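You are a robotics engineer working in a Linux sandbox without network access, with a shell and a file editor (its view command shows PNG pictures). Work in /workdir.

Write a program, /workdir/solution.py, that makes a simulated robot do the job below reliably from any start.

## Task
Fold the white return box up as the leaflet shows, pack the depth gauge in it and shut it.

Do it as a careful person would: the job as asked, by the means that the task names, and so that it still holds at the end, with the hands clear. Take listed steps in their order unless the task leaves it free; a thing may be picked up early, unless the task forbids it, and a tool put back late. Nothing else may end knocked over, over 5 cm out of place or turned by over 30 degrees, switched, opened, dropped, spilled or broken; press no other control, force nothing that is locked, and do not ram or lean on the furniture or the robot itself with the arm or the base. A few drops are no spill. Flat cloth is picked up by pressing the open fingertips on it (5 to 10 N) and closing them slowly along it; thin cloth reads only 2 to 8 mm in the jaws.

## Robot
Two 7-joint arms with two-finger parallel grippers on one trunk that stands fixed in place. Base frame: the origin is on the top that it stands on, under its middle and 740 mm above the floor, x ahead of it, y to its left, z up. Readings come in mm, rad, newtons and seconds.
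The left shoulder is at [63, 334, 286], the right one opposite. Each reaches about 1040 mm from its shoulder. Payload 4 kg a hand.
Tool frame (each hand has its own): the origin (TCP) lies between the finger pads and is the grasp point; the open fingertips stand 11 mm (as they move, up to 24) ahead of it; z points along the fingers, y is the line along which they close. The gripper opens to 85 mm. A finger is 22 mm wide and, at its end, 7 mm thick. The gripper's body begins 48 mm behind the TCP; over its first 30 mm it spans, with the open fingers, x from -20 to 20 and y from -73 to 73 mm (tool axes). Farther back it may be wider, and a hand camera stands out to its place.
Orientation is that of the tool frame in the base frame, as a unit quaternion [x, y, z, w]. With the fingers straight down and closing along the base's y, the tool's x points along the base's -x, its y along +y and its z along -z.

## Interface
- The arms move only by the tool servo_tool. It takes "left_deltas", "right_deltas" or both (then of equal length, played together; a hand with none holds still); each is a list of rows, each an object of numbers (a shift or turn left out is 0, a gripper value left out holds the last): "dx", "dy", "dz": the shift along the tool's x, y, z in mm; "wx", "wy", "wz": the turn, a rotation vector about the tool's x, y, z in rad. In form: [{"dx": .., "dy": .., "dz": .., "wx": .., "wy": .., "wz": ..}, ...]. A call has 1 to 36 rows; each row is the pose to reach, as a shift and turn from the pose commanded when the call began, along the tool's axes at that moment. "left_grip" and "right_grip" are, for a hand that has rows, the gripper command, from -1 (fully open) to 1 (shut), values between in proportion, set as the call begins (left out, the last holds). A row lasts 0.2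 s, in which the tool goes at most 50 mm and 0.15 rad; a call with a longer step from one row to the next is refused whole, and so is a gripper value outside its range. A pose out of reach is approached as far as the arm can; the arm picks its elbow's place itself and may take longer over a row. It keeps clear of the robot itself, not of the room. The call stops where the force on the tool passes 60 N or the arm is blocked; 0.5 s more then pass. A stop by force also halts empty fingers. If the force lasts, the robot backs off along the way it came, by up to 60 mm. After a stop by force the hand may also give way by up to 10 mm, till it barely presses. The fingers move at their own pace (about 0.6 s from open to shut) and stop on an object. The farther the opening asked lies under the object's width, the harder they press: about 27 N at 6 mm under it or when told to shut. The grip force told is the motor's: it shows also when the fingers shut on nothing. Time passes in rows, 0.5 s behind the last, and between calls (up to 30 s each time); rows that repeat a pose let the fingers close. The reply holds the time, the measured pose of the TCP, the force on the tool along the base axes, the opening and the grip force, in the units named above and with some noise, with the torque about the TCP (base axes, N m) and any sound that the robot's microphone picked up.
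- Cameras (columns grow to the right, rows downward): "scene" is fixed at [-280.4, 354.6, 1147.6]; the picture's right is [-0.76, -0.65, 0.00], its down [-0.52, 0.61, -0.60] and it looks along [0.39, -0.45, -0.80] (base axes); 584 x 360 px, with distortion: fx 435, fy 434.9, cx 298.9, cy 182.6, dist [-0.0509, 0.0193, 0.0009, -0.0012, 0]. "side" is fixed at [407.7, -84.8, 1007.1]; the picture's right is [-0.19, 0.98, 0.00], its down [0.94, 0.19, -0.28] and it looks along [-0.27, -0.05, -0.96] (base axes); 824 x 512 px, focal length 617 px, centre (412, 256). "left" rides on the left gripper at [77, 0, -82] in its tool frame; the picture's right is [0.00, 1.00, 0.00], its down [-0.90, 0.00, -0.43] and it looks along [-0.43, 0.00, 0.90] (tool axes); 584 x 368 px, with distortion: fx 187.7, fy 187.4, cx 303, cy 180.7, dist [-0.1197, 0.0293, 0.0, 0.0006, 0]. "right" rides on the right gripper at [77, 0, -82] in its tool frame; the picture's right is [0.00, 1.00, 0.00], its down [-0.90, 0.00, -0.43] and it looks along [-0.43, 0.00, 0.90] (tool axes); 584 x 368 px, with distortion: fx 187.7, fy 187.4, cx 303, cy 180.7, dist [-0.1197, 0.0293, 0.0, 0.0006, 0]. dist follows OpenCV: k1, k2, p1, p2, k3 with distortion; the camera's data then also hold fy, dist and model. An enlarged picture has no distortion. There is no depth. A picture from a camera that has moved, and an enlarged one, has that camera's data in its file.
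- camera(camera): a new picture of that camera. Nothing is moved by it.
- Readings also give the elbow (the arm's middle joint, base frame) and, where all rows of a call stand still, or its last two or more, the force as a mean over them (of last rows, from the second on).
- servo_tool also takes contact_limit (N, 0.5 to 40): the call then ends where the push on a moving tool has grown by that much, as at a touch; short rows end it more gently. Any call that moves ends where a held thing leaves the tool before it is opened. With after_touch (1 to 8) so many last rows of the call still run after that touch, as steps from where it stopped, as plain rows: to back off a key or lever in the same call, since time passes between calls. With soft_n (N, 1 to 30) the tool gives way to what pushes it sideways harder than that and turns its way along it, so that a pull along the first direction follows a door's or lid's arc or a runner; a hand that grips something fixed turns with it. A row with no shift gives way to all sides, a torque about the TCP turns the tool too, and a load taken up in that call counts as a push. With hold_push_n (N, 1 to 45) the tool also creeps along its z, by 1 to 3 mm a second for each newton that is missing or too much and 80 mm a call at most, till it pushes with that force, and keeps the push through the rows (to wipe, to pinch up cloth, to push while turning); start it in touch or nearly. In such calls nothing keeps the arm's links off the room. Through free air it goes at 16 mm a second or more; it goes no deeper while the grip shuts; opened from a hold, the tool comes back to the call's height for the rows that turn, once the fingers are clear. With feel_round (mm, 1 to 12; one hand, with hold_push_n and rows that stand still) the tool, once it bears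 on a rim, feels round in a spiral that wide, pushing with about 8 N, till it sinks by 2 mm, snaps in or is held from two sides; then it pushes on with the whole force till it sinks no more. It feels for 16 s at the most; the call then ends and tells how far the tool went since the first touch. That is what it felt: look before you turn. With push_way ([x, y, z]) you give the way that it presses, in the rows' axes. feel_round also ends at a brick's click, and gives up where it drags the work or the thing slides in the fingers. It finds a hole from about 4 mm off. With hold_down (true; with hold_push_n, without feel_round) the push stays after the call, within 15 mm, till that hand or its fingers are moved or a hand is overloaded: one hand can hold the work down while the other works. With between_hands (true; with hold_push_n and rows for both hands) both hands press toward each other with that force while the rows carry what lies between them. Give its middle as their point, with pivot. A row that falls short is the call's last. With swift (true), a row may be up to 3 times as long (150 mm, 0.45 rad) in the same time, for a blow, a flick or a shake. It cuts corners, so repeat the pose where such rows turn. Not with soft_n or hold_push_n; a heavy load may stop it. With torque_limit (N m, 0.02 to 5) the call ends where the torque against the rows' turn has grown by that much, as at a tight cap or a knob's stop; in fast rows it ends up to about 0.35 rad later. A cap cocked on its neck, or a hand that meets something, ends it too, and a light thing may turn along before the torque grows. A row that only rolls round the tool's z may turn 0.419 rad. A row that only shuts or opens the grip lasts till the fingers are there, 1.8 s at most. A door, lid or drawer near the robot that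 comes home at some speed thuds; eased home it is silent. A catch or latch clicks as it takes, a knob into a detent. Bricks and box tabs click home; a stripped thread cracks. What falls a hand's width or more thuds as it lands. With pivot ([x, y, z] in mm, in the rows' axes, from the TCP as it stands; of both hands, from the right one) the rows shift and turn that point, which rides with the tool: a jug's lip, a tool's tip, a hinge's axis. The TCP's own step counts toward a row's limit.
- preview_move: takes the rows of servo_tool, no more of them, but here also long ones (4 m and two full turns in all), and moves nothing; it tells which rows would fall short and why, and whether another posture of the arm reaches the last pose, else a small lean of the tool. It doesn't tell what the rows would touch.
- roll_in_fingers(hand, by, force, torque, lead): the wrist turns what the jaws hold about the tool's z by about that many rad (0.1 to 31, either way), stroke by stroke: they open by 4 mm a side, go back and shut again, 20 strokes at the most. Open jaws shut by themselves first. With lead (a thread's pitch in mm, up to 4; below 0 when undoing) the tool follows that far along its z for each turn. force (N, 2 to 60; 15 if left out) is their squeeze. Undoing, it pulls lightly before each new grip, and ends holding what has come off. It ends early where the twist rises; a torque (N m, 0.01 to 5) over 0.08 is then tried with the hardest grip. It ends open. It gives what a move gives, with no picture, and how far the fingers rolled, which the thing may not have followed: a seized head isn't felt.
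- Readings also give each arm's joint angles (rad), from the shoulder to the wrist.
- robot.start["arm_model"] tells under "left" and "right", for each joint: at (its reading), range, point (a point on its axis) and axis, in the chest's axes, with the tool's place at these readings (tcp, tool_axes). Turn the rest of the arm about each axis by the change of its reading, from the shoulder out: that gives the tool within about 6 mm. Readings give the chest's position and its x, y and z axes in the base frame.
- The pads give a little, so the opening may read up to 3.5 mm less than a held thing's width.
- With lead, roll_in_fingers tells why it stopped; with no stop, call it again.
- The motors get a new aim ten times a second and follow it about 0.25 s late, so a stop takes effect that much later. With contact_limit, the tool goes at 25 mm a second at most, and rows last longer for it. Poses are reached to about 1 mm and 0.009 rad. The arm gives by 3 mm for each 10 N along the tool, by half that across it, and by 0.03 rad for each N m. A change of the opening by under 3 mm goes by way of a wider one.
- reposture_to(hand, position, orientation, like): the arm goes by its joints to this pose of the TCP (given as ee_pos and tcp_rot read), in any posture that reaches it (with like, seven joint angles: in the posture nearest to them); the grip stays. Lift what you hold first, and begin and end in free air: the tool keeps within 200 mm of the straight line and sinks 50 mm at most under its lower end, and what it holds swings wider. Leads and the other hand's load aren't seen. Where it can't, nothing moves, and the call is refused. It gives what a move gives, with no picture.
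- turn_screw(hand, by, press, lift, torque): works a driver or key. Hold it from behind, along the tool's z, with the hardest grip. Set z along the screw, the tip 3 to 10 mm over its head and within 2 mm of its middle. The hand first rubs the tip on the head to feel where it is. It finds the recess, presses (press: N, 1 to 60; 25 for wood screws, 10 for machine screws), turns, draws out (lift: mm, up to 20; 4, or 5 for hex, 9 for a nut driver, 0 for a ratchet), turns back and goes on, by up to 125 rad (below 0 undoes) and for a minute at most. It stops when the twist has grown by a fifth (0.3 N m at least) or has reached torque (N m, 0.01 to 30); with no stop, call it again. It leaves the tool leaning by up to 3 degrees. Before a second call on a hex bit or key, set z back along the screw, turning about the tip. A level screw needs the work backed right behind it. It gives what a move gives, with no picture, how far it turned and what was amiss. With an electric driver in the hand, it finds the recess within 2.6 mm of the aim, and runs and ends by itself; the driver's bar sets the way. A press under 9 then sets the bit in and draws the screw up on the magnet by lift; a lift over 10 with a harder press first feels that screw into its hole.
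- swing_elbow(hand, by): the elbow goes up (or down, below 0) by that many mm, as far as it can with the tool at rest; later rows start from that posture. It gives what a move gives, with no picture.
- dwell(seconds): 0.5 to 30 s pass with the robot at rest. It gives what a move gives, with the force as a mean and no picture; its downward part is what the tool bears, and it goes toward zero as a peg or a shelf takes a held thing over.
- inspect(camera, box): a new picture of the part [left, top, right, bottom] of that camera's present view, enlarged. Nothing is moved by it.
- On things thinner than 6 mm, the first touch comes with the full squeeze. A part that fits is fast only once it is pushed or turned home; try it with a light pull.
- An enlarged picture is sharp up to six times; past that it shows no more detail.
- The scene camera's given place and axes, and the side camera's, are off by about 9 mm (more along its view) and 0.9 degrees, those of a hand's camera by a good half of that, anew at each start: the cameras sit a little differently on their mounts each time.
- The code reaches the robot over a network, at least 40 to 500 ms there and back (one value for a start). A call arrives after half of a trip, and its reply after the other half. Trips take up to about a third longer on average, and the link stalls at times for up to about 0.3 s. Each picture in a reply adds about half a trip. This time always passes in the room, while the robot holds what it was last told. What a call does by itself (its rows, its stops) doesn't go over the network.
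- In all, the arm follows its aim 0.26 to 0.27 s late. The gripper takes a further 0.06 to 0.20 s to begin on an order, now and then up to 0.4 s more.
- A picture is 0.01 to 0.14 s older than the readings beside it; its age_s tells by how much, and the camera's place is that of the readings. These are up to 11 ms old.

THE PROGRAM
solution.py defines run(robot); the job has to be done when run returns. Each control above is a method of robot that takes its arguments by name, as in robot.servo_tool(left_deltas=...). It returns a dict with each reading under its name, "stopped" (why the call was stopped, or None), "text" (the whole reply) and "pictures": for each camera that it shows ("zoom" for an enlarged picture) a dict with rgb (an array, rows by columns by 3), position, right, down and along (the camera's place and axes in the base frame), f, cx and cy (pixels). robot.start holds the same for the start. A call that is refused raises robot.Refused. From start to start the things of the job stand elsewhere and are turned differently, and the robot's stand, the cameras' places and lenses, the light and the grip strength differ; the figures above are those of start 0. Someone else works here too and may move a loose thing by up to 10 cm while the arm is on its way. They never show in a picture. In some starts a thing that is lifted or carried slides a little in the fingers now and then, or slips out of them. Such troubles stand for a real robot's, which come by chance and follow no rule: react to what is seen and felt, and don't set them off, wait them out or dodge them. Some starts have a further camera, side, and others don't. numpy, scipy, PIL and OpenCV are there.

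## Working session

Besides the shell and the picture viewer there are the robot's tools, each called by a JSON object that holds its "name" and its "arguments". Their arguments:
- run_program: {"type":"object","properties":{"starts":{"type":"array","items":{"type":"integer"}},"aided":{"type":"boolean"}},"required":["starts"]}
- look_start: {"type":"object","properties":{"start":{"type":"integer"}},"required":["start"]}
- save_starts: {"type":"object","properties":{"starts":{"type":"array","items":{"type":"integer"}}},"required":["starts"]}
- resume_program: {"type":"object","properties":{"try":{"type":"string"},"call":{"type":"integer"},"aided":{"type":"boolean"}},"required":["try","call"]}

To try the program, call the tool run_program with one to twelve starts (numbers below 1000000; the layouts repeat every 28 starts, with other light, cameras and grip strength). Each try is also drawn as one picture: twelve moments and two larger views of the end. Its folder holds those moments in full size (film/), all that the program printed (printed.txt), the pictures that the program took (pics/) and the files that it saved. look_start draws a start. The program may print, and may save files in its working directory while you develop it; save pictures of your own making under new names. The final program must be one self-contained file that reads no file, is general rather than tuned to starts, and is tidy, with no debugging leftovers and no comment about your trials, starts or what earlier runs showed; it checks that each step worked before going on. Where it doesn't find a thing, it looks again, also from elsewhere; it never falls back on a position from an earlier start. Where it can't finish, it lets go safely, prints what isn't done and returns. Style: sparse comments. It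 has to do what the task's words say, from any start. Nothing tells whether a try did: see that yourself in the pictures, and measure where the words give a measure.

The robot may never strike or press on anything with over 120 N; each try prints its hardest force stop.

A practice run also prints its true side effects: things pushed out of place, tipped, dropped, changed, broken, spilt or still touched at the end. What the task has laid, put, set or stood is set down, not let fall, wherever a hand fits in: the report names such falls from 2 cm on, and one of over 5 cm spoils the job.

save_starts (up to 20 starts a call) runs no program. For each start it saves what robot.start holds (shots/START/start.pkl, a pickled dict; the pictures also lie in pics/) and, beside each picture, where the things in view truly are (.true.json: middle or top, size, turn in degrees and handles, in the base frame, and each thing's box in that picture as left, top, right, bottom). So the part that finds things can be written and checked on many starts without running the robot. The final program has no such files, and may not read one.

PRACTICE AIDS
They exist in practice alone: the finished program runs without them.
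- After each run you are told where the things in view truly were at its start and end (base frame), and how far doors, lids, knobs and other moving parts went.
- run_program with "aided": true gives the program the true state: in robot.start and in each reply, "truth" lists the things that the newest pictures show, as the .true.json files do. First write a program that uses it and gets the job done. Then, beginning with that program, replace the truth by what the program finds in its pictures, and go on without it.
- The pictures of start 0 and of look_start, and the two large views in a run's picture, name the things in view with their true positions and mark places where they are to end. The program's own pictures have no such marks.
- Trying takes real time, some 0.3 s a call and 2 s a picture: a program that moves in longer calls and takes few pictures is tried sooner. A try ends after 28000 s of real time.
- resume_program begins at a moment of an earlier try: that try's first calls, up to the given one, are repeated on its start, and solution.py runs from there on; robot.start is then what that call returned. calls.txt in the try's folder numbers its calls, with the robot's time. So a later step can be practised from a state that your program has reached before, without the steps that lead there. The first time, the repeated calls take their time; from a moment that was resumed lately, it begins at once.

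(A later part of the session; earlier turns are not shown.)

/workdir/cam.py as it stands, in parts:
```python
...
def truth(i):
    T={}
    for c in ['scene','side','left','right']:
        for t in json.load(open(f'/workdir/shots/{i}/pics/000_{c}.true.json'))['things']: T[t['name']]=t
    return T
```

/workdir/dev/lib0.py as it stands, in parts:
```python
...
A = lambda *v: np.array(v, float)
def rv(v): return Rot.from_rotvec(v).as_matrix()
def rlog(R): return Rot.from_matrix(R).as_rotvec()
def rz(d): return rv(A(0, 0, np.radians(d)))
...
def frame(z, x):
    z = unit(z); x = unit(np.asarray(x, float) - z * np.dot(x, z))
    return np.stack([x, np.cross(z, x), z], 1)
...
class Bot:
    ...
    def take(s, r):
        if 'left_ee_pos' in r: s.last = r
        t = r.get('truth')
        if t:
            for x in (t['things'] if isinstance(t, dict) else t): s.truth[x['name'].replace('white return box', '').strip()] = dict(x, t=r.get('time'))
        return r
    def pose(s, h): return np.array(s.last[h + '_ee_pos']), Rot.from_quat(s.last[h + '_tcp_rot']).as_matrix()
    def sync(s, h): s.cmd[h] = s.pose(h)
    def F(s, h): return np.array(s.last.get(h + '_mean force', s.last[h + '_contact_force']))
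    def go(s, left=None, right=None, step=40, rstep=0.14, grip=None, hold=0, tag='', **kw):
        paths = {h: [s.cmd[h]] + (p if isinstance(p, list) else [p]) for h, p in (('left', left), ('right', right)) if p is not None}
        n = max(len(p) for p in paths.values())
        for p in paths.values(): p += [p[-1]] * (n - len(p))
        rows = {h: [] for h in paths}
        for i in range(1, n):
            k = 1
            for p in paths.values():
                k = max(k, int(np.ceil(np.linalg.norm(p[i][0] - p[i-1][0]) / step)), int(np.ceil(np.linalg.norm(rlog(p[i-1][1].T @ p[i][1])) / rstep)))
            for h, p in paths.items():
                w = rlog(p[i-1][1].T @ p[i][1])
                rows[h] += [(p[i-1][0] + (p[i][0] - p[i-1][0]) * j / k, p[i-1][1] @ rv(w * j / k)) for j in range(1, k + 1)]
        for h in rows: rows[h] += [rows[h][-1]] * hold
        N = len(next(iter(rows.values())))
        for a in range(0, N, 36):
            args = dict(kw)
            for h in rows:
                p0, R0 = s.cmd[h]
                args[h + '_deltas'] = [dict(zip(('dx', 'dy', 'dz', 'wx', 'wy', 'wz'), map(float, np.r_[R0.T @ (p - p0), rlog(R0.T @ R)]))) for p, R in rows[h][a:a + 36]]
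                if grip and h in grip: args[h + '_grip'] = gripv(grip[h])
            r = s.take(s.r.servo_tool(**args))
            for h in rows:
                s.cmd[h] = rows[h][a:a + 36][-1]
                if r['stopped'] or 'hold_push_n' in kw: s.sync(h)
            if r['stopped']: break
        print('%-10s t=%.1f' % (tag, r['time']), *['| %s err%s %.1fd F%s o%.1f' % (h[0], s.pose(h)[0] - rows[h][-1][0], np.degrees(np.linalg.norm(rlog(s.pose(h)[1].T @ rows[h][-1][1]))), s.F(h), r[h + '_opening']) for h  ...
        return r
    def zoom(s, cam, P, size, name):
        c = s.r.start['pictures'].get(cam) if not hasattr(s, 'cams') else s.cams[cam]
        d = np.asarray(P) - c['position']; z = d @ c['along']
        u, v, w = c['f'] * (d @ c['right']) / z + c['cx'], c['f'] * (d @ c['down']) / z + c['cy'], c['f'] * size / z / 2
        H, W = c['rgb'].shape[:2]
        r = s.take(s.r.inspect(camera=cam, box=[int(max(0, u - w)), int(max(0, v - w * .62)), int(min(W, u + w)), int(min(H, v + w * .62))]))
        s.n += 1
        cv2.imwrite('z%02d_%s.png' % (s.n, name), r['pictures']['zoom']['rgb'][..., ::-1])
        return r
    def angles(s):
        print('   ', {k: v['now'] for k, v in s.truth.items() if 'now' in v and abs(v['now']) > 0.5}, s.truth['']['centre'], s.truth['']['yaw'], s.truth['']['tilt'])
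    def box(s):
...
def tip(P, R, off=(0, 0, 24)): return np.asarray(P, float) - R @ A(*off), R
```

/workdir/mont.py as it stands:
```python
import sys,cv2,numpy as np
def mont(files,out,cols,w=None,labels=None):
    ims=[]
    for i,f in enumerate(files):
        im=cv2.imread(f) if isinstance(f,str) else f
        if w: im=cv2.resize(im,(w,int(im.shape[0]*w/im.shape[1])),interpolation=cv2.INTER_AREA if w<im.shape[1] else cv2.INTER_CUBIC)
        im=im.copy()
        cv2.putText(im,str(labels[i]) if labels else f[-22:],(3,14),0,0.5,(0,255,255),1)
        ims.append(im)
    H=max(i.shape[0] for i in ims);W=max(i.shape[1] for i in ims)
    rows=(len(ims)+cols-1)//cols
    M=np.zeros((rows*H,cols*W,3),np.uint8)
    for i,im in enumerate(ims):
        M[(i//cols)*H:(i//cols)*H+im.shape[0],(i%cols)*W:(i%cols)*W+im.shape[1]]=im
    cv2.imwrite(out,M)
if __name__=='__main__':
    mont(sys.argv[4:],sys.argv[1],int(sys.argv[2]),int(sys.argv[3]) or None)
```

{"name": "resume_program", "arguments": {"try": "006_start27", "call": 11, "aided": true}}

```text
start 27: the program crashed; ended at 37 s after 4 calls; force stops 0; side effects: return box is still touched; return box left side is still touched; picture: runs/008_start27/film.png
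truly, at the start (base frame, mm): white return box middle [241.0, -110.0, 2.0], turned 81.0 degrees; depth gauge middle [244.0, 254.0, 10.0], turned 22.0 degrees; white return box inside top [240.0, -110.0, 3.0], turned 81.0 degrees; white return box inner wall middle [366.0, -131.0, 2.0], turned to -0.0 degrees (shut 90.0, open 0.0); white return box wall top middle [344.0, -127.0, 2.0], turned to -0.0 degrees (shut 90.0, open 0.0); white return box left front ear middle [306.0, -223.0, 2.0], turned to -0.0 degrees (shut 90.0, open 0.0); white return box front wall middle [321.0, -123.0, 2.0], turned to -0.0 degrees (shut 90.0, open 0.0); white return box right front ear middle [339.0, -24.0, 2.0], turned to -0.0 degrees (shut 90.0, open 0.0); white return box left side middle [225.0, -210.0, 2.0], turned to 0.0 degrees (shut 90.0, open 0.0); white return box right side middle [257.0, -10.0, 2.0], turned to 0.0 degrees (shut 90.0, open 0.0)
truly, at the end (base frame, mm): white return box middle [296.0, -19.0, 2.0], turned 89.0 degrees; depth gauge middle [244.0, 254.0, 10.0], turned 22.0 degrees; white return box inside top [295.0, -19.0, 3.0], turned 89.0 degrees; white return box left side middle [294.0, -120.0, 5.0], turned to 8.0 degrees (shut 90.0, open 0.0); white return box right side middle [298.0, 82.0, 2.0], turned to 0.6 degrees (shut 90.0, open 0.0); white return box left back ear middle [214.0, -118.0, 5.0], turned to 0.5 degrees (shut 90.0, open 0.0); white return box right back ear middle [218.0, 83.0, 2.0], turned to 1.3 degrees (shut 90.0, open 0.0); white return box left front ear middle [377.0, -121.0, 5.0], turned to 0.3 degrees (shut 90.0, open 0.0); white return box right front ear middle [381.0, 80.0, 2.0], turned to 0.6 degrees (shut 90.0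, open 0.0); white return box back wall middle [215.0, -17.0, 2.0], turned to 0.1 degrees (shut 90.0, open 0.0); white return box front wall middle [378.0, -21.0, 2.0], turned to 0.0 degrees (shut 90.0, open 0.0); white return box wall top middle [400.0, -21.0, 2.0], turned to -0.0 degrees (shut 90.0, open 0.0); white return box inner wall middle [423.0, -21.0, 2.0], turned to -0.0 degrees (shut 90.0, open 0.0); white return box right lid wing middle [138.0, 75.0, 2.0], turned to 0.1 degrees (shut 90.0, open 0.0); white return box left lid wing middle [135.0, -107.0, 2.0], turned to 0.1 degrees (shut 90.0, open 0.0); white return box lid middle [139.0, -16.0, 2.0], turned to -0.0 degrees (shut 90.0, open 0.0)
truly, parts that move: white return box inner wall turns from 90 (shut) to 0 (open) degrees: -0 at the start, -0 to -0 on the way, -0 at the end; white return box wall top turns from 90 (shut) to 0 (open) degrees: -0 at the start, -0 to -0 on the way, -0 at the end; white return box left front ear turns from 90 (shut) to 0 (open) degrees: -0 at the start, -0 to 0.4 on the way, 0.3 at the end; white return box front wall turns from 90 (shut) to 0 (open) degrees: -0 at the start, -0 to -0 on the way, 0 at the end; white return box right front ear turns from 90 (shut) to 0 (open) degrees: -0 at the start, -0 to 0.6 on the way, 0.6 at the end; white return box left side turns from 90 (shut) to 0 (open) degrees: 0 at the start, 0 to 8 on the way, 8 at the end; white return box right side turns from 90 (shut) to 0 (open) degrees: 0 at the start, 0 to 0.6 on the way, 0.6 at the end; white return box left back ear turns from 90 (shut) to 0 (open) degrees: 0.6 at the start, 0.5 to 0.6 on the way, 0.5 at the end
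R z        t=31.4 | r err[-0.4  0.  -0.3] 0.1d F[-0.3  0.   0.2] o0.0  
[ 289.6 -155.9   24. ]
R edge     t=34.0 | r err[-0.2 -5.3 -0.4] 0.5d F[-0.8 -1.2  0.1] o0.0 stopped in row 10 (right hand): the force on the tool change 
[ 290.1 -150.2   23.9]
pre        t=35.2 | r err[-0.1 -5.1 -0.1] 0.3d F[ 1.  -9.6  1.6] o0.0  
lift10     t=36.8 | r err[-0.1 -5.3 -0.8] 0.3d F[-0.2 -9.3 -1.4] o0.0  
Traceback (most recent call last):
  File "solution.py", line 84, in run
    b.zoom('scene', W(-80, 0, 20), 300, 'b'); b.angles()
    ~~~~~~^^^^^^^^^^^^^^^^^^^^^^^^^^^^^^^^^^
  File "solution.py", line 58, in zoom
    d = np.asarray(P) - c['position']; z = d @ c['along']
                        ~^^^^^^^^^^^^
TypeError: 'NoneType' object is not subscriptable
```

```bash
cd /workdir; python3 - <<'E'
s=open('dev/lib0.py').read()
s=s.replace("        c = s.r.start['pictures'].get(cam) if not hasattr(s, 'cams') else s.cams[cam]\n","        if cam not in s.cams: s.cams[cam] = s.take(s.r.camera(camera=cam))['pictures'][cam]\n        c = s.cams[cam]\n")
s=s.replace("s.n = 0\n","s.n = 0; s.cams = {k: v for k, v in robot.start.get('pictures', {}).items() if k in ('scene', 'side')}\n")
s=s.replace("{k: v['now'] for k, v in s.truth.items() if 'now' in v and abs(v['now']) > 0.5}","{k + ('' if v['t'] == s.last['time'] else '(old)'): v['now'] for k, v in s.truth.items() if 'now' in v and abs(v['now']) > 1.5}")
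open('dev/lib0.py','w').write(s)
E
cat > dev/e3.py <<'E'
def run(robot):
    b = Bot(robot)
    C = A(296, -19, 0); B = rz(89); W = lambda *p: C + B @ A(*p)
    RR = frame(A(0, 0, -1), B @ A(-1, 0, 0))
    def see(): b.zoom('scene', W(-40, 0, 20), 400, 'b'); b.angles()
    b.go(right=tip(W(-136, 0, 0.3), RR), hold=2, tag='R z')
    b.go(right=tip(W(-125, 0, 0.3), RR), contact_limit=5, step=1, tag='R edge')
    p0 = b.cmd['right'][0] + B @ A(5, 0, 0)
    b.go(right=(p0, RR), hold=2, tag='pre')
    arc = lambda t: (p0 + B @ A(39 * (1 - np.cos(np.radians(t))), 0, 39 * np.sin(np.radians(t))), RR)
    for a in (15, 30, 45):
        b.go(right=[arc(a - 10), arc(a - 5), arc(a)], hold=2, tag='lift%d' % a); see()
    p = b.cmd['right'][0]
    b.go(right=(p + B @ A(-25, 0, 0), RR), hold=1, tag='back'); see()
    def push(t, r=30):
        t = np.radians(t)
        return tip(W(-81.5 - r * np.cos(t) - 1.5 * np.sin(t) - 11, 0, 1.5 + r * np.sin(t) - 1.5 * np.cos(t)), RR)
    b.go(right=[tip(W(-140, 0, 3), RR), tip(W(-120, 0, 3), RR), tip(W(-110, 0, 15), RR)], step=8, hold=1, tag='under')
    for a in (90, 110, 130, 150):
        b.go(right=[push(t) for t in range(60, a + 1, 10)], hold=2, tag='push%d' % a); see()
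        b.go(right=[push(t) for t in range(a, 49, -10)] + [tip(W(-125, 0, 22), RR)], hold=1, tag='back'); see()
    b.take(robot.dwell(seconds=30)); see()
E
cat dev/lib0.py dev/e3.py > solution.py
```

```text
(no output)
```

{"name": "resume_program", "arguments": {"try": "006_start27", "call": 11, "aided": true}}

```text
start 27: the program ran to its end; ended at 95 s after 31 calls; force stops 0; side effects: return box is still touched; picture: runs/009_start27/film.png
truly, at the start (base frame, mm): white return box middle [241.0, -110.0, 2.0], turned 81.0 degrees; depth gauge middle [244.0, 254.0, 10.0], turned 22.0 degrees; white return box inside top [240.0, -110.0, 3.0], turned 81.0 degrees; white return box inner wall middle [366.0, -131.0, 2.0], turned to -0.0 degrees (shut 90.0, open 0.0); white return box wall top middle [344.0, -127.0, 2.0], turned to -0.0 degrees (shut 90.0, open 0.0); white return box left front ear middle [306.0, -223.0, 2.0], turned to -0.0 degrees (shut 90.0, open 0.0); white return box front wall middle [321.0, -123.0, 2.0], turned to -0.0 degrees (shut 90.0, open 0.0); white return box right front ear middle [339.0, -24.0, 2.0], turned to -0.0 degrees (shut 90.0, open 0.0); white return box left side middle [225.0, -210.0, 2.0], turned to 0.0 degrees (shut 90.0, open 0.0); white return box right side middle [257.0, -10.0, 2.0], turned to 0.0 degrees (shut 90.0, open 0.0)
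truly, at the end (base frame, mm): white return box middle [296.0, -21.0, 1.0], turned 88.0 degrees; depth gauge middle [244.0, 254.0, 10.0], turned 22.0 degrees; white return box inside top [294.0, -21.0, 3.0], turned 88.0 degrees; white return box right side middle [299.0, 80.0, 2.0], turned to 1.4 degrees (shut 90.0, open 0.0); white return box left side middle [294.0, -108.0, 21.0], turned to 75.5 degrees (shut 90.0, open 0.0); white return box right back ear middle [218.0, 82.0, 2.0], turned to 1.2 degrees (shut 90.0, open 0.0); white return box left back ear middle [213.0, -107.0, 20.0], turned to -4.1 degrees (shut 90.0, open 0.0); white return box left front ear middle [376.0, -112.0, 20.0], turned to -4.2 degrees (shut 90.0, open 0.0); white return box right front ear middle [381.0, 77.0, 2.0], turned to 0.6 degrees (shut 90.0, open 0.0); white return box back wall middle [215.0, -19.0, 2.0], turned to 0.2 degrees (shut 90.0, open 0.0); white return box front wall middle [377.0, -24.0, 2.0], turned to -0.0 degrees (shut 90.0, open 0.0); white return box wall top middle [400.0, -24.0, 2.0], turned to -0.0 degrees (shut 90.0, open 0.0); white return box inner wall middle [423.0, -25.0, 2.0], turned to -0.0 degrees (shut 90.0, open 0.0); white return box right lid wing middle [139.0, 74.0, 2.0], turned to 0.0 degrees (shut 90.0, open 0.0); white return box left lid wing middle [134.0, -108.0, 2.0], turned to 0.1 degrees (shut 90.0, open 0.0); white return box lid middle [139.0, -17.0, 2.0], turned to -0.2 degrees (shut 90.0, open 0.0)
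truly, parts that move: white return box inner wall turns from 90 (shut) to 0 (open) degrees: -0 at the start, -0 to -0 on the way, -0 at the end; white return box wall top turns from 90 (shut) to 0 (open) degrees: -0 at the start, -0 to -0 on the way, -0 at the end; white return box left front ear turns from 90 (shut) to 0 (open) degrees: -0 at the start, -15.3 to 0.4 on the way, -4.2 at the end; white return box front wall turns from 90 (shut) to 0 (open) degrees: -0 at the start, -0 to -0 on the way, -0 at the end; white return box right front ear turns from 90 (shut) to 0 (open) degrees: -0 at the start, -0 to 0.6 on the way, 0.6 at the end; white return box left side turns from 90 (shut) to 0 (open) degrees: 0 at the start, 0 to 142 on the way, 75.5 at the end; white return box right side turns from 90 (shut) to 0 (open) degrees: 0 at the start, 0 to 1.5 on the way, 1.4 at the end; white return box left back ear turns from 90 (shut) to 0 (open) degrees: 0.6 at the start, -15.3 to 0.6 on the way, -4.1 at the end
R z        t=31.4 | r err[ 0.3  0.1 -0.3] 0.1d F[-0.1 -0.3  0.2] o0.0  
R edge     t=34.0 | r err[-0.  -6.2 -0.3] 0.1d F[-1.4 -1.1 -0.4] o0.0 stopped in row 10 (right hand): the force on the tool change 
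pre        t=35.2 | r err[-0.2 -4.8  0. ] 0.7d F[ 0.5 -9.   2.1] o0.0  
lift15     t=36.7 | r err[-0.4 -5.2 -0.9] 0.8d F[-0.  -9.3 -1.4] o0.0  
    {'left side(old)': 10.9} [296.0, -19.0, 2.0] 89.0 1
lift30     t=38.5 | r err[-0.2 -6.1 -1.9] 0.9d F[ -0.7 -11.2   0.7] o0.0  
    {'left side(old)': 26.8} [296.0, -19.0, 1.0] 89.0 0
lift45     t=40.2 | r err[-0.3 -4.7  1.1] 0.6d F[ 0.3 -9.4  3.7] o0.0  
    {'left side(old)': 46.8} [296.0, -19.0, 1.0] 89.0 0
back       t=41.3 | r err[0.4 0.2 0.9] 0.2d F[ 0.6 -0.5  0.1] o0.0  
    {'left side(old)': 19.1} [296.0, -19.0, 1.0] 89.0 0
under      t=44.0 | r err[-0.8 -1.8  1.7] 0.3d F[-0.1 -5.7  2.9] o0.0  
push90     t=45.8 | r err[-0.1 -0.8 -0.2] 0.3d F[-0.9 -2.7 -1.1] o0.0  
    {'left side(old)': 88.0} [297.0, -19.0, 2.0] 89.0 0
back       t=47.8 | r err[-0.2 -0.7  0.4] 0.2d F[ 0.6  0.5 -0.2] o0.0  
    {'left side(old)': 44.2} [297.0, -19.0, 1.0] 89.0 0
push110    t=50.1 | r err[ 0.7 -1.3  0.9] 0.2d F[-1.1 -3.1  1.5] o0.0  
    {'left side(old)': 106.2} [297.0, -19.0, 1.0] 89.0 0
back       t=52.6 | r err[-0.6 -0.2  0.5] 0.2d F[ 0.4  0.7 -0.4] o0.0  
    {'left side(old)': 54.1} [297.0, -19.0, 1.0] 89.0 0
push130    t=55.3 | r err[0.2 0.1 1.1] 0.2d F[-0.8 -2.7  1.8] o0.0  
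    {'left side(old)': 129.0} [297.0, -19.0, 1.0] 89.0 0
back       t=58.2 | r err[-0.8 -0.1  0.7] 0.2d F[ 1.  -0.7  0.1] o0.0  
    {'left side(old)': 66.9} [297.0, -20.0, 1.0] 89.0 0
push150    t=61.3 | r err[-0.  -2.2  3.5] 0.3d F[-3.5 -8.   9.4] o0.0  
    {'left side(old)': 142.0, 'left back ear(old)': -15.3, 'left front ear(old)': -15.3} [297.0, -20.0, 1.0] 89.0 0
back       t=64.5 | r err[-0.6 -0.2  1.7] 0.2d F[-1.2  1.1  0.2] o0.0  
    {'left side(old)': 75.5, 'left back ear(old)': -4.1, 'left front ear(old)': -4.2} [297.0, -20.0, 1.0] 89.0 0
    {'left side(old)': 75.5, 'left back ear(old)': -4.1, 'left front ear(old)': -4.2} [296.0, -21.0, 1.0] 88.0 0
```

```bash
cd /workdir; tail -3 runs/009_start27/calls.txt; cat >> dev/lib0.py <<'E'
def cs(d): return np.cos(np.radians(d)), np.sin(np.radians(d))
class Job:
    def __init__(s, b, C, yaw):
        s.b = b; s.set(C, yaw)
    def set(s, C, yaw): s.C = A(C[0], C[1], 0); s.B = rz(yaw)
    def W(s, *p): return s.C + s.B @ A(*p)
    def R(s, cam, lean=(0, 0)):
        return s.B @ frame(A(-np.tan(np.radians(lean[0])), -np.tan(np.radians(lean[1])), -1), A(cam[0], cam[1], 0))
    def T(s, p, R): return tip(s.W(*p), R)
    def tipof(s, h):
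        p, R = s.b.pose(h); return s.B.T @ (p + R @ A(0, 0, 24) - s.C)
    def see(s, cam='scene', p=(0, 0, 20), size=400, name='b'):
        s.b.zoom(cam, s.W(*p), size, name); s.b.angles()
        s.set(s.b.truth['']['centre'], s.b.truth['']['yaw'])
    def go(s, h, path, **kw): return s.b.go(**{h: path}, **kw)
    def transit(s, h, pose, z=110, **kw):
        p0, R0 = s.b.cmd[h]; p1, R1 = pose
        hi = lambda p: A(p[0], p[1], max(p[2], z))
        lim = s.b.last.get(h + " joints allow a turn about the tool's z of") or s.lim.get(h, [6, -6]) if hasattr(s, 'lim') else s.b.last.get(h + " joints allow a turn about the tool's z of", [6, -6])
        x = R0.T @ R1[:, 0]; roll = np.arctan2(x[1], x[0])
        if roll > lim[0]: roll -= 2 * np.pi
        elif roll < lim[1]: roll += 2 * np.pi
        Re = R1 @ rv(A(0, 0, -roll)); w = rlog(R0.T @ Re)
        path = [(hi(p0), R0)] + [(hi(p0) + (hi(p1) - hi(p0)) * t, R0 @ rv(w * t) @ rv(A(0, 0, roll * t))) for t in (.25, .5, .75, 1)] + [pose]
        return s.go(h, path, hold=1, tag='transit', **kw)
    def hold(s, h, p, R, n=25):
        s.transit(h, s.T((p[0], p[1], 14), R), grip={h: 0})
        s.go(h, s.T((p[0], p[1], -5), R), contact_limit=4, step=3, tag='touch')
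        s.go(h, s.b.cmd[h], hold=5, hold_push_n=n, hold_down=True, push_way=list(R.T @ A(0, 0, -1)), tag='press')
    def lift(s, h, H, d, L, R, upto=55):
        P = lambda r, z: s.T((H[0] + d[0] * (r + 11), H[1] + d[1] * (r + 11), z), R)
        s.transit(h, P(L + 6, 9), grip={h: 0})
        s.go(h, P(L + 6, -4), contact_limit=3, step=2, tag='table')
        z = s.tipof(h)[2] + 0.3
        s.go(h, P(L + 5, z), hold=1, tag='z')
        s.go(h, P(L - 8, z), contact_limit=5, step=1, tag='edge')
        r = (s.tipof(h)[:2] - H) @ A(*d) - 11; print('   edge at', round(r, 1), 'z', round(z, 1))
        s.go(h, [P(r - 5, z)] * 2 + [P(r - 5 - L * (1 - cs(t)[0]), z + L * cs(t)[1]) for t in range(5, upto + 1, 5)], tag='arc')
        return P
    def ear(s, h, sx, sy, R, top=150, sg=80, r=30, z=14):
        path = []
        for psi in [-15] + list(range(0, top + 1, 15)):
            c, n = cs(psi)
            off = 1.5 + 13 * abs(c) + 15 * abs(n) - 4 * abs(c * n)
            X = 81.5 + 25 * cs(sg)[0] - r * n + off * c
            Y = 58.2 + r * c + off * n
            path.append(s.T((sx * X, sy * Y, z), R))
        s.transit(h, path[0], z=90)
        s.go(h, path[1:], hold=2, tag='ear'); s.see()
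        s.go(h, path[-2:6:-1], tag='back')
        p, _ = s.b.cmd[h]
        s.go(h, (p + A(0, 0, 60), R), tag='up'); s.see()
E
cat > dev/e4.py <<'E'
def run(robot):
    b = Bot(robot); j = Job(b, (296, -21), 88)
    RR = j.R((-1, 0))
    j.ear('right', -1, -1, RR)
    j.ear('right', -1, 1, RR)
    j.go('left', j.T((75, 0, 90), b.cmd['left'][1]), tag='off')
    j.transit('left', j.T((140, 0, 90), j.R((1, 0))))
    j.hold('right', (-45, 0), j.R((-1, 0), (-20, 0)))
    RL = j.R((1, 0))
    P = j.lift('left', A(81.5, 0), (1, 0), 39, RL); j.see()
    push = lambda t, r=30: P(r * cs(t)[0] + 1.5 * cs(t)[1], 1.5 + r * cs(t)[1] - 1.5 * cs(t)[0])
    j.go('left', [P(12, 30)] + [push(t) for t in range(80, 131, 10)], step=6, hold=2, tag='push'); j.see()
    j.go('left', [push(t) for t in range(120, 49, -10)], hold=2, tag='back'); j.see()
    j.go('left', [push(t) for t in range(60, 131, 10)], hold=2, tag='push'); j.see()
    robot.dwell(seconds=30)
    j.go('left', [push(t) for t in range(120, 49, -10)], hold=2, tag='back'); j.see()
    for k in range(2):
        j.go('left', ([push(t) for t in range(60, 131, 10)] + [push(t) for t in range(120, 49, -10)]) * 2, hold=2, tag='rep')
    j.see()
E
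cat dev/lib0.py dev/e4.py > solution.py
```

```text
40 64.6 s inspect
41 95.2 s dwell
42 95.2 s inspect
```

{"name": "resume_program", "arguments": {"try": "009_start27", "call": 40, "aided": true}}

```text
start 27: the program ran to its end; ended at 156 s after 36 calls; force stops 0; side effects: return box is still touched; picture: runs/010_start27/film.png
truly, at the start (base frame, mm): white return box middle [241.0, -110.0, 2.0], turned 81.0 degrees; depth gauge middle [244.0, 254.0, 10.0], turned 22.0 degrees; white return box inside top [240.0, -110.0, 3.0], turned 81.0 degrees; white return box inner wall middle [366.0, -131.0, 2.0], turned to -0.0 degrees (shut 90.0, open 0.0); white return box wall top middle [344.0, -127.0, 2.0], turned to -0.0 degrees (shut 90.0, open 0.0); white return box left front ear middle [306.0, -223.0, 2.0], turned to -0.0 degrees (shut 90.0, open 0.0); white return box front wall middle [321.0, -123.0, 2.0], turned to -0.0 degrees (shut 90.0, open 0.0); white return box right front ear middle [339.0, -24.0, 2.0], turned to -0.0 degrees (shut 90.0, open 0.0); white return box left side middle [225.0, -210.0, 2.0], turned to 0.0 degrees (shut 90.0, open 0.0); white return box right side middle [257.0, -10.0, 2.0], turned to 0.0 degrees (shut 90.0, open 0.0)
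truly, at the end (base frame, mm): white return box middle [296.0, -18.0, 1.0], turned 89.0 degrees; depth gauge middle [244.0, 254.0, 10.0], turned 22.0 degrees; white return box inside top [295.0, -18.0, 3.0], turned 89.0 degrees; white return box left side middle [295.0, -106.0, 20.0], turned to 72.1 degrees (shut 90.0, open 0.0); white return box right side middle [298.0, 83.0, 2.0], turned to 0.4 degrees (shut 90.0, open 0.0); white return box left front ear middle [360.0, -84.0, 27.0], turned to 75.4 degrees (shut 90.0, open 0.0); white return box left back ear middle [231.0, -84.0, 26.0], turned to 75.2 degrees (shut 90.0, open 0.0); white return box right back ear middle [218.0, 84.0, 2.0], turned to 1.1 degrees (shut 90.0, open 0.0); white return box right front ear middle [381.0, 81.0, 2.0], turned to 0.5 degrees (shut 90.0, open 0.0); white return box front wall middle [378.0, -20.0, 2.0], turned to -0.0 degrees (shut 90.0, open 0.0); white return box back wall middle [215.0, -17.0, 2.0], turned to 0.2 degrees (shut 90.0, open 0.0); white return box wall top middle [401.0, -20.0, 2.0], turned to -0.0 degrees (shut 90.0, open 0.0); white return box inner wall middle [423.0, -20.0, 2.0], turned to -0.0 degrees (shut 90.0, open 0.0); white return box left lid wing middle [135.0, -107.0, 2.0], turned to 0.1 degrees (shut 90.0, open 0.0); white return box right lid wing middle [138.0, 76.0, 2.0], turned to 0.0 degrees (shut 90.0, open 0.0); white return box lid middle [139.0, -15.0, 2.0], turned to -0.1 degrees (shut 90.0, open 0.0)
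truly, parts that move: white return box inner wall turns from 90 (shut) to 0 (open) degrees: -0 at the start, -0 to -0 on the way, -0 at the end; white return box wall top turns from 90 (shut) to 0 (open) degrees: -0 at the start, -0 to -0 on the way, -0 at the end; white return box left front ear turns from 90 (shut) to 0 (open) degrees: -0 at the start, -15.2 to 144.2 on the way, 75.4 at the end; white return box front wall turns from 90 (shut) to 0 (open) degrees: -0 at the start, -0 to -0 on the way, -0 at the end; white return box right front ear turns from 90 (shut) to 0 (open) degrees: -0 at the start, -0 to 0.6 on the way, 0.5 at the end; white return box left side turns from 90 (shut) to 0 (open) degrees: 0 at the start, 0 to 142 on the way, 72.1 at the end; white return box right side turns from 90 (shut) to 0 (open) degrees: 0 at the start, 0 to 1.3 on the way, 0.4 at the end; white return box left back ear turns from 90 (shut) to 0 (open) degrees: 0.6 at the start, -15.2 to 145 on the way, 75.2 at the end
0.  -0.5  0.9] o0.0  
ear        t=78.9 | r err[ 1.6  0.4 -0.9] 0.2d F[-0.1  0.2  0. ] o0.0  
    {'left side(old)': 74.2, 'left back ear(old)': 145.0, 'left front ear(old)': 75.5} [296.0, -21.0, 1.0] 89.0 0
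back       t=80.3 | r err[ 1.   0.4 -1.4] 0.3d F[-0.4 -0.3  0. ] o0.0  
up         t=81.3 | r err[ 1.4 -0.5  0. ] 0.3d F[0.3 0.5 0.2] o0.0  
    {'left side(old)': 72.1, 'left back ear(old)': 75.3, 'left front ear(old)': 75.5} [296.0, -21.0, 1.0] 89.0 0
off        t=82.8 | l err[ 0.9  0.1 -9.5] 0.4d F[-0.1 -0.1 -0.8] o0.0  
transit    t=85.6 | l err[ -0.4  -0.2 -10.1] 0.4d F[ 0.2 -0.   0.1] o0.0  
transit    t=88.0 | r err[-0.4  0.1 -0.6] 0.3d F[-0.1  0.6  0.5] o0.0  
touch      t=89.4 | r err[ 0.4 -0.6 11.6] 0.3d F[0.  0.5 1.7] o0.0 stopped in row 4 (right hand): the force on the tool changed 
press      t=91.2 | r err[ 0.   0.  -0.8] 0.3d F[-1.7 -4.3 21.5] o0.0  
transit    t=93.4 | l err[-1.7 -0.5 -8.1] 0.5d F[-0.7  0.   0. ] o0.0  
table      t=94.4 | l err[-1.  -0.7  4. ] 0.5d F[ 0.7 -0.3  0.2] o0.0 stopped in row 2 (left hand): the force on the tool changed  
z          t=95.4 | l err[-0.1 -0.4 -0.1] 0.3d F[-0.5 -0.5  0.5] o0.0  
edge       t=96.5 | l err[ 0.3 12.4 -0.1] 0.3d F[-0.7  0.5  0.1] o0.0 stopped in row 3 (left hand): the force on the tool changed  
   edge at 43.4 z 0.3
arc        t=99.7 | l err[ 0.3 -0.1 -1.3] 0.4d F[-0.8  0.5  0. ] o0.0  
    {'left side(old)': 72.1, 'left back ear(old)': 75.3, 'left front ear(old)': 75.4} [296.0, -19.0, 2.0] 89.0 0
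push       t=102.4 | l err[ 0.  -0.4 -0.1] 0.2d F[-0.  -0.2  0. ] o0.0  
    {'left side(old)': 72.1, 'left back ear(old)': 75.3, 'left front ear(old)': 75.4} [296.0, -19.0, 2.0] 89.0 0
back       t=105.0 | l err[-0.3 -0.  -1.5] 0.2d F[ 0.   0.1 -0.1] o0.0  
    {'left side(old)': 72.1, 'left back ear(old)': 75.3, 'left front ear(old)': 75.4} [296.0, -19.0, 2.0] 89.0 0
push       t=107.7 | l err[ 0.1 -0.5 -1. ] 0.2d F[ 0.1  0.2 -0.2] o0.0  
    {'left side(old)': 72.1, 'left back ear(old)': 75.3, 'left front ear(old)': 75.4} [296.0, -19.0, 2.0] 89.0 0
back       t=140.9 | l err[-0.2 -0.1 -1. ] 0.2d F[ 0.2 -0.2  0.1] o0.0  
    {'left side(old)': 72.1, 'left back ear(old)': 75.2, 'left front ear(old)': 75.4} [296.0, -18.0, 1.0] 89.0 0
rep        t=148.4 | l err[ 0.2 -0.1 -1.3] 0.2d F[ 0.3 -0.1  0.1] o0.0  
rep        t=156.0 | l err[-0.1  0.3 -1.3] 0.2d F[-0.   0.1 -0.2] o0.0  
    {'left side(old)': 72.1, 'left back ear(old)': 75.2, 'left front ear(old)': 75.4} [296.0, -18.0, 1.0] 89.0 0
```

```bash
cd /workdir/runs/010_start27; ls; cat calls.txt | sed -n '50,66p' | tr '\n' ';'; python3 ../../mont.py ../../v/a.png 2 800 z03*.png z04*.png z05*.png z06*.png
```

```text
calls.txt
film
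film.png
pics
printed.txt
solution.py
z01_b.png
z02_b.png
z03_b.png
z04_b.png
z05_b.png
z06_b.png
z07_b.png
z08_b.png
z09_b.png
z10_b.png
50 78.9 s inspect;51 80.3 s servo_tool;52 81.3 s servo_tool;53 81.4 s inspect;54 82.8 s servo_tool;55 85.6 s servo_tool;56 88.0 s servo_tool;57 89.4 s servo_tool;58 91.2 s servo_tool;59 93.4 s servo_tool;60 94.4 s servo_tool;61 95.4 s servo_tool;62 96.5 s servo_tool;63 99.7 s servo_tool;64 99.7 s inspect;65 102.4 s servo_tool;66 102.4 s inspect;
```

View /workdir/v/a.png

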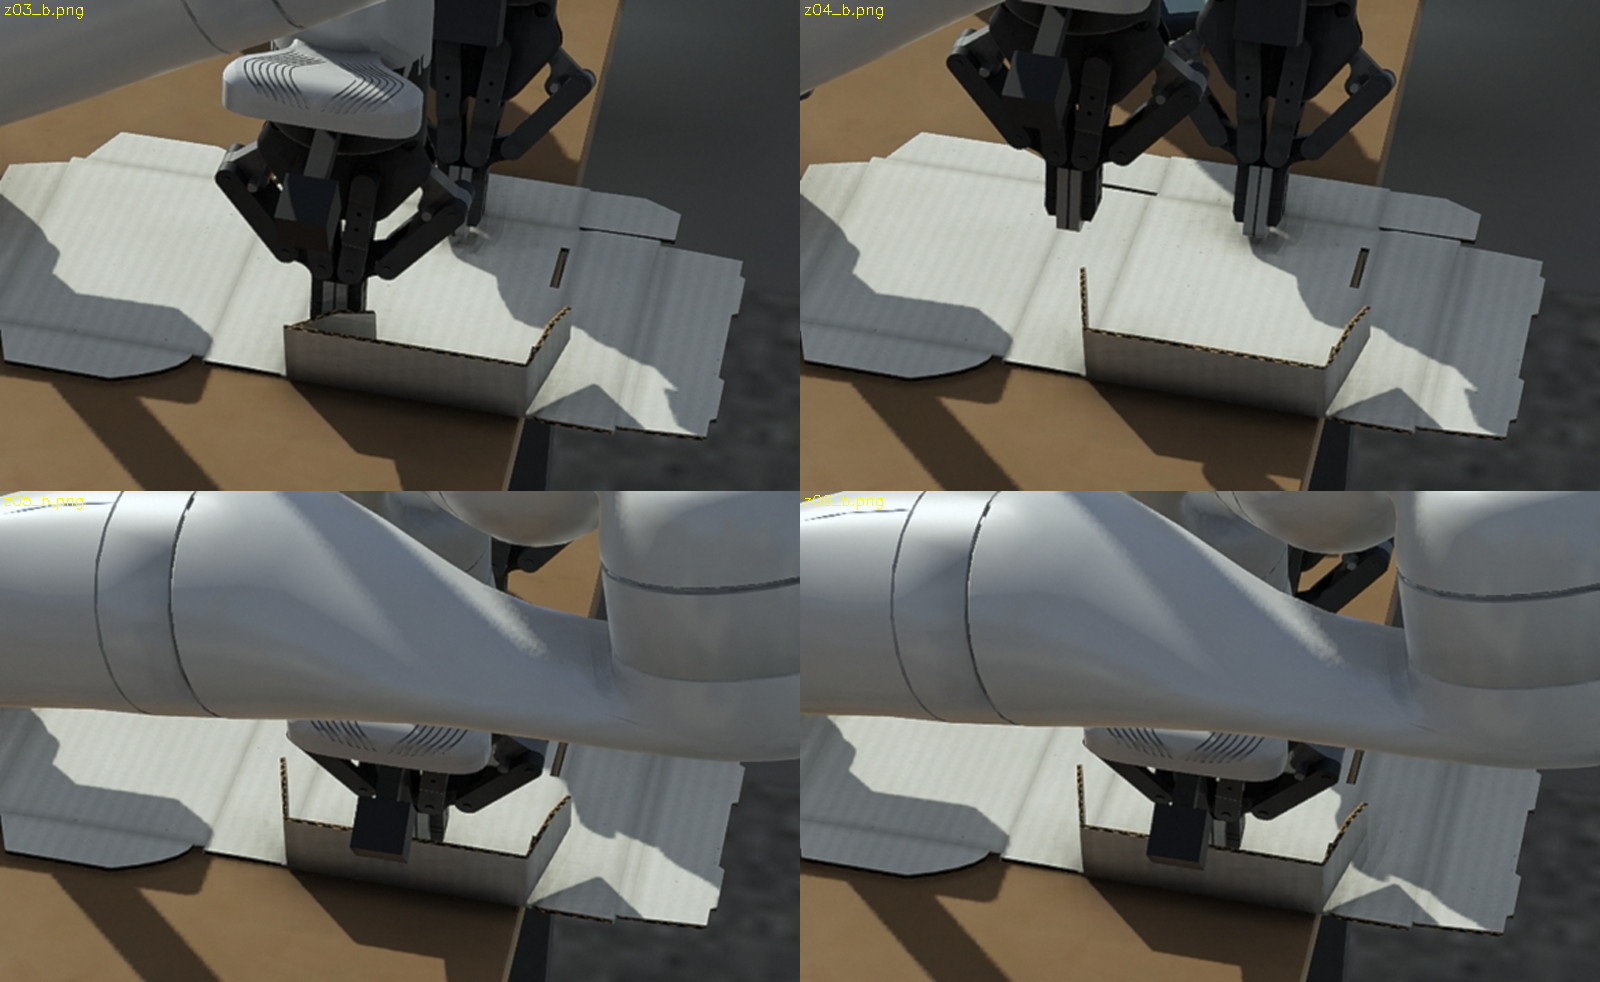

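```bash
cd /workdir; python3 - <<'E'
s=open('dev/lib0.py').read()
a=s.index("    def hold(s, h, p, R"); b=s.index("    def ear(s, h")
s=s[:a]+'''    def Fb(s, h): return s.B.T @ s.b.F(h)
    def hold(s, h, p, R, n=25):
        s.transit(h, s.T((p[0], p[1], 12), R), grip={h: 0})
        q = A(p[0], p[1], -3)
        s.go(h, s.T(q, R), step=4, hold=2, tag='press')
        for k in range(1):
            q += 0.35 * (s.Fb(h) - A(0, 0, n))
            s.go(h, s.T(q, R), step=4, hold=2, tag='press')
    def lift(s, h, H, d, L, R, upto=55, n=10):
        P = lambda r, z: s.T((H[0] + d[0] * (r + 11), H[1] + d[1] * (r + 11), z), R)
        s.transit(h, P(L + 6, 6), grip={h: 0})
        r = L - 2
        s.go(h, [P(L + 6, -0.3), P(L + 5, -0.3), P(r, -0.3)], step=3, hold=2, tag='edge')
        for k in range(3):
            f = s.Fb(h)[:2] @ A(*d)
            if f > n - 1.5: break
            r -= (n - f) * 0.5
            s.go(h, P(r, -0.3), step=3, hold=2, tag='edge')
        print('   edge at', round((s.tipof(h)[:2] - H) @ A(*d) - 11, 1), s.tipof(h))
        arc = lambda t: P(r - L * (1 - cs(t)[0]), L * cs(t)[1])
        s.go(h, [arc(t) for t in range(0, 21, 5)], hold=2, tag='arc')
        s.go(h, [arc(t) for t in range(25, upto + 1, 5)], hold=2, tag='arc')
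        return P
'''+s[b:]
s=s.replace("{k + ('' if v['t'] == s.last['time'] else '(old)'): v['now'] for k, v in s.truth.items() if 'now' in v and abs(v['now']) > 1.5}","' '.join('%s%s=%.0f' % (''.join(w[0] for w in k.split()) if k not in ('lid', 'lid flap') else k, '' if v['n'] == s.nt else '?', v['now']) for k, v in sorted(s.truth.items()) if 'now' in v and abs(v['now']) > 1.5)")
s=s.replace("        if t:\n","        if t:\n            s.nt = getattr(s, 'nt', 0) + 1\n").replace("t=r.get('time'))","n=s.nt)")
s=s.replace("        print('%-10s t=","        if tag not in ('transit', 'up', '') or r['stopped'] or 'reach' in r['text']: print('%-7s t=")
open('dev/lib0.py','w').write(s)
E
cat > dev/e4.py <<'E'
def run(robot):
    b = Bot(robot); j = Job(b, (296, -21), 89)
    b.go(left=(b.cmd['left'][0] + A(0, 0, 60), b.cmd['left'][1]), right=b.cmd['right'], hold=4); b.sync('left'); b.sync('right')
    j.transit('left', j.T((140, 0, 90), j.R((1, 0))))
    j.hold('right', (-45, 0), j.R((-1, 0), (-20, 0)))
    RL = j.R((1, 0))
    P = j.lift('left', A(81.5, 0), (1, 0), 39, RL)
    push = lambda t, r=30: P(r * cs(t)[0] + 1.5 * cs(t)[1], 1.5 + r * cs(t)[1] - 1.5 * cs(t)[0])
    see = lambda: j.see('side')
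    j.go('left', [P(12, 30)] + [push(t) for t in range(80, 131, 10)], step=6, hold=2, tag='push'); see()
    j.go('left', [push(t) for t in range(120, 49, -10)], hold=2, tag='back'); see()
    j.go('left', [push(t) for t in range(60, 131, 10)], hold=2, tag='push'); see()
    b.take(robot.dwell(seconds=30)); print(b.F('left'), b.F('right'))
    j.go('left', [push(t) for t in range(120, 49, -10)], hold=2, tag='back'); see()
    for k in range(2):
        j.go('left', ([push(t) for t in range(60, 131, 10)] + [push(t) for t in range(120, 49, -10)]) * 2, hold=2, tag='rep')
    see()
    j.ear('left', 1, -1, RL)
    j.ear('left', 1, 1, RL)
E
cat dev/lib0.py dev/e4.py > solution.py
```

```text
(no output)
```

{"name": "resume_program", "arguments": {"try": "010_start27", "call": 53, "aided": true}}

```text
start 27: the program ran to its end; ended at 175 s after 36 calls; force stops 0; side effects: return box is still touched; picture: runs/011_start27/film.png
truly, at the start (base frame, mm): white return box middle [241.0, -110.0, 2.0], turned 81.0 degrees; depth gauge middle [244.0, 254.0, 10.0], turned 22.0 degrees; white return box inside top [240.0, -110.0, 3.0], turned 81.0 degrees; white return box inner wall middle [366.0, -131.0, 2.0], turned to -0.0 degrees (shut 90.0, open 0.0); white return box wall top middle [344.0, -127.0, 2.0], turned to -0.0 degrees (shut 90.0, open 0.0); white return box left front ear middle [306.0, -223.0, 2.0], turned to -0.0 degrees (shut 90.0, open 0.0); white return box front wall middle [321.0, -123.0, 2.0], turned to -0.0 degrees (shut 90.0, open 0.0); white return box right front ear middle [339.0, -24.0, 2.0], turned to -0.0 degrees (shut 90.0, open 0.0); white return box left side middle [225.0, -210.0, 2.0], turned to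 0.0 degrees (shut 90.0, open 0.0); white return box right side middle [257.0, -10.0, 2.0], turned to 0.0 degrees (shut 90.0, open 0.0)
truly, at the end (base frame, mm): white return box middle [296.0, -21.0, 1.0], turned 89.0 degrees; depth gauge middle [244.0, 254.0, 10.0], turned 22.0 degrees; white return box left side middle [294.0, -108.0, 20.0], turned to 71.7 degrees (shut 90.0, open 0.0); white return box left front ear middle [359.0, -88.0, 27.0], turned to 75.3 degrees (shut 90.0, open 0.0); white return box left back ear middle [231.0, -86.0, 27.0], turned to 75.2 degrees (shut 90.0, open 0.0); white return box right back ear middle [233.0, 47.0, 26.0], turned to 72.0 degrees (shut 90.0, open 0.0); white return box front wall middle [377.0, -23.0, 2.0], turned to -0.0 degrees (shut 90.0, open 0.0); white return box back wall middle [215.0, -19.0, 2.0], turned to 0.2 degrees (shut 90.0, open 0.0); white return box right side middle [298.0, 66.0, 20.0], turned to 74.1 degrees (shut 90.0, open 0.0); white return box wall top middle [400.0, -23.0, 2.0], turned to -0.0 degrees (shut 90.0, open 0.0); white return box right front ear middle [362.0, 42.0, 27.0], turned to 74.6 degrees (shut 90.0, open 0.0); white return box right lid wing middle [139.0, 75.0, 2.0], turned to 0.0 degrees (shut 90.0, open 0.0); white return box lid middle [139.0, -17.0, 2.0], turned to -0.2 degrees (shut 90.0, open 0.0); white return box inner wall middle [423.0, -24.0, 2.0], turned to -0.0 degrees (shut 90.0, open 0.0); white return box left lid wing middle [134.0, -108.0, 2.0], turned to 0.1 degrees (shut 90.0, open 0.0); white return box lid flap middle [67.0, -15.0, 2.0], turned to -0.0 degrees (shut 90.0, open 0.0)
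truly, parts that move: white return box inner wall turns from 90 (shut) to 0 (open) degrees: -0 at the start, -0 to -0 on the way, -0 at the end; white return box wall top turns from 90 (shut) to 0 (open) degrees: -0 at the start, -0 to -0 on the way, -0 at the end; white return box left front ear turns from 90 (shut) to 0 (open) degrees: -0 at the start, -3.5 to 144.2 on the way, 75.3 at the end; white return box front wall turns from 90 (shut) to 0 (open) degrees: -0 at the start, -0 to -0 on the way, -0 at the end; white return box right front ear turns from 90 (shut) to 0 (open) degrees: -0 at the start, -0 to 144.4 on the way, 74.6 at the end; white return box left side turns from 90 (shut) to 0 (open) degrees: 0 at the start, 0 to 75.2 on the way, 71.7 at the end; white return box right side turns from 90 (shut) to 0 (open) degrees: 0 at the start, 0 to 130.7 on the way, 74.1 at the end; white return box right back ear turns from 90 (shut) to 0 (open) degrees: 1.3 at the start, 0.2 to 139.5 on the way, 72 at the end
press   t=90.0 | r err[0.7 1.1 9. ] 0.3d F[-2.1 -5.2 28.3] o0.0  
press   t=91.2 | r err[1.4 2.8 7.9] 0.4d F[-1.3 -2.6 25.7] o0.0  
edge    t=95.8 | l err[-2.1  2.1  0.2] 0.5d F[-1.7  4.9  1.8] o0.0  
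edge    t=96.9 | l err[-2.   4.5  0.2] 0.8d F[-0.8  9.1  2.8] o0.0  
   edge at 39.2 [131.7   2.1  -0.1]
arc     t=98.9 | l err[-1.9  4.6 -1.3] 1.1d F[-0.7  9.5 -1.2] o0.0  
arc     t=101.3 | l err[-1.5  2.5  0.5] 0.6d F[-1.6  7.   4. ] o0.0  
push    t=103.9 | l err[-1.2  0.2  0.9] 0.4d F[1.  3.3 1.2] o0.0  
    lbe=75 lfe=75 ls=72 rs=128 [296.0, -21.0, 1.0] 89.0 0
back    t=106.7 | l err[-1.4 -1.7  0.3] 0.2d F[-0.2  0.   0.2] o0.0  
    lbe=75 lfe=75 ls=72 rs=66 [296.0, -21.0, 1.0] 89.0 0
push    t=109.5 | l err[-1.9 -1.  -0. ] 0.1d F[-0.2  2.7  1.5] o0.0  
    lbe=75 lfe=75 ls=72 rs=131 [296.0, -21.0, 1.0] 89.0 0
[-0.4  1.8  1.4] [ 0.4 -1.9 24.9]
back    t=142.8 | l err[-1.9 -0.5  0.6] 0.2d F[ 0.  -0.3 -0.3] o0.0  
    lbe=75 lfe=75 ls=72 rs=78 [296.0, -21.0, 1.0] 88.0 0
rep     t=150.3 | l err[-0.5 -1.6  0.6] 0.2d F[-0.1 -0.  -0.2] o0.0  
rep     t=157.7 | l err[-1.3 -1.1  0.1] 0.2d F[0.4 0.1 0.1] o0.0  
    lbe=75 lfe=75 ls=72 rs=78 [296.0, -21.0, 1.0] 89.0 0
ear     t=163.4 | l err[-2.  -1.   0.2] 0.2d F[ 0.4 -0.3  0.2] o0.0  
    lbe=75 lfe=75 ls=72 rfe=144 rs=75 [296.0, -21.0, 1.0] 89.0 0
back    t=164.9 | l err[-1.1 -0.8 -0.4] 0.0d F[ 0.   1.3 -0.2] o0.0  
    lbe=75 lfe=75 ls=72 rfe=75 rs=74 [296.0, -21.0, 1.0] 89.0 0
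ear     t=172.3 | l err[-0.6 -1.5 -0.3] 0.2d F[-0.4 -0.6  0.2] o0.0  
    lbe=75 lfe=75 ls=72 rbe=140 rfe=75 rs=78 [296.0, -21.0, 1.0] 89.0 0
back    t=173.8 | l err[ 0.  -1.7  0.4] 0.2d F[-0.3 -0.3  0.4] o0.0  
    lbe=75 lfe=75 ls=72 rbe=72 rfe=75 rs=74 [296.0, -21.0, 1.0] 89.0 0
```

```bash
cd /workdir; tail -1 runs/011_start27/calls.txt; cat >> dev/lib0.py <<'E'
def reach(w): return 24.1 - 55 * (1 - np.sqrt(1 - ((w / 2 - 5) / 57.15) ** 2))
E
cat > dev/e5.py <<'E'
def run(robot):
    b = Bot(robot); j = Job(b, (296, -21), 88.7)
    b.go(right=(b.cmd['right'][0] + A(0, 0, 60), b.cmd['right'][1]), left=b.cmd['left'], hold=4); b.sync('left'); b.sync('right')
    RL = j.R((-1, 0))
    j.transit('left', j.T((0, -170, 90), RL))
    j.hold('right', (0, 42), j.R((0, 1), (0, 15)))
    h = 'left'
    def P(y, z, w=0):  # y: leading edge of the inner finger
        return tip(j.W(0, y - 7 - w / 2, z), RL, (0, 0, reach(w)))
    def see(): j.see('scene', (0, -50, 20), 330)
    j.go(h, [P(-149, 6), P(-149, -0.3), P(-141, -0.3)], step=3, hold=2, tag='edge')
    y = -141
    for k in range(2):
        f = -j.Fb(h)[1]
        if f > 6.5: break
        y += (8 - f) * 0.5
        j.go(h, P(y, -0.3), step=3, hold=2, tag='edge')
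    print(j.tipof(h))
    L = 81.5
    arc = lambda t: P(y + L * (1 - cs(t)[0]), L * cs(t)[1])
    j.go(h, [arc(t) for t in range(0, 21, 4)], hold=2, tag='arc'); see()
    j.go(h, [arc(t) for t in range(24, 49, 4)], hold=2, tag='arc'); see()
    j.go(h, [P(-150, 60), P(-175, 12)], hold=1, tag='off', grip={h: 0}); see()
    w = 36
    j.go(h, P(-160, 10, w), hold=2, grip={h: w})
    up = lambda t: P(-61.5 - 62 * cs(t)[0] - 1.5, 1.5 + 62 * cs(t)[1], w)
    j.go(h, [P(-135, 10, w)] + [up(t) for t in range(20, 91, 10)], step=10, hold=2, tag='wall'); see()
    j.go(h, [P(-52, 66, w), P(-42, 63, w)], step=5, hold=2, tag='over'); see()
    j.go(h, [P(-32, 56, w), P(-24, 47, w)], step=5, hold=2, tag='over'); see()
    j.go(h, [P(-21, 38, w)], step=5, hold=2, tag='down'); see()
    j.go(h, [P(-21, 28, w)], step=5, hold=2, tag='down'); see()
    j.go(h, [P(-21, 16, w)], step=5, hold=2, tag='down'); see()
    for w in (26, 18, 10, 0):
        j.go(h, P(-64 + max(w, 10) + 7, 12, max(w, 10)), grip={h: w}, hold=3, tag='sq%d' % w); print(b.last['left_finger_force'], b.last['text'].split('chest axes')[1][60:]); see()
    j.go(h, [b.cmd[h]] * 3 + [P(-40, 70, 30)], grip={h: 30}, hold=1, tag='off'); see()
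E
cat dev/lib0.py dev/e5.py > solution.py
```

```text
89 174.8 s inspect
```

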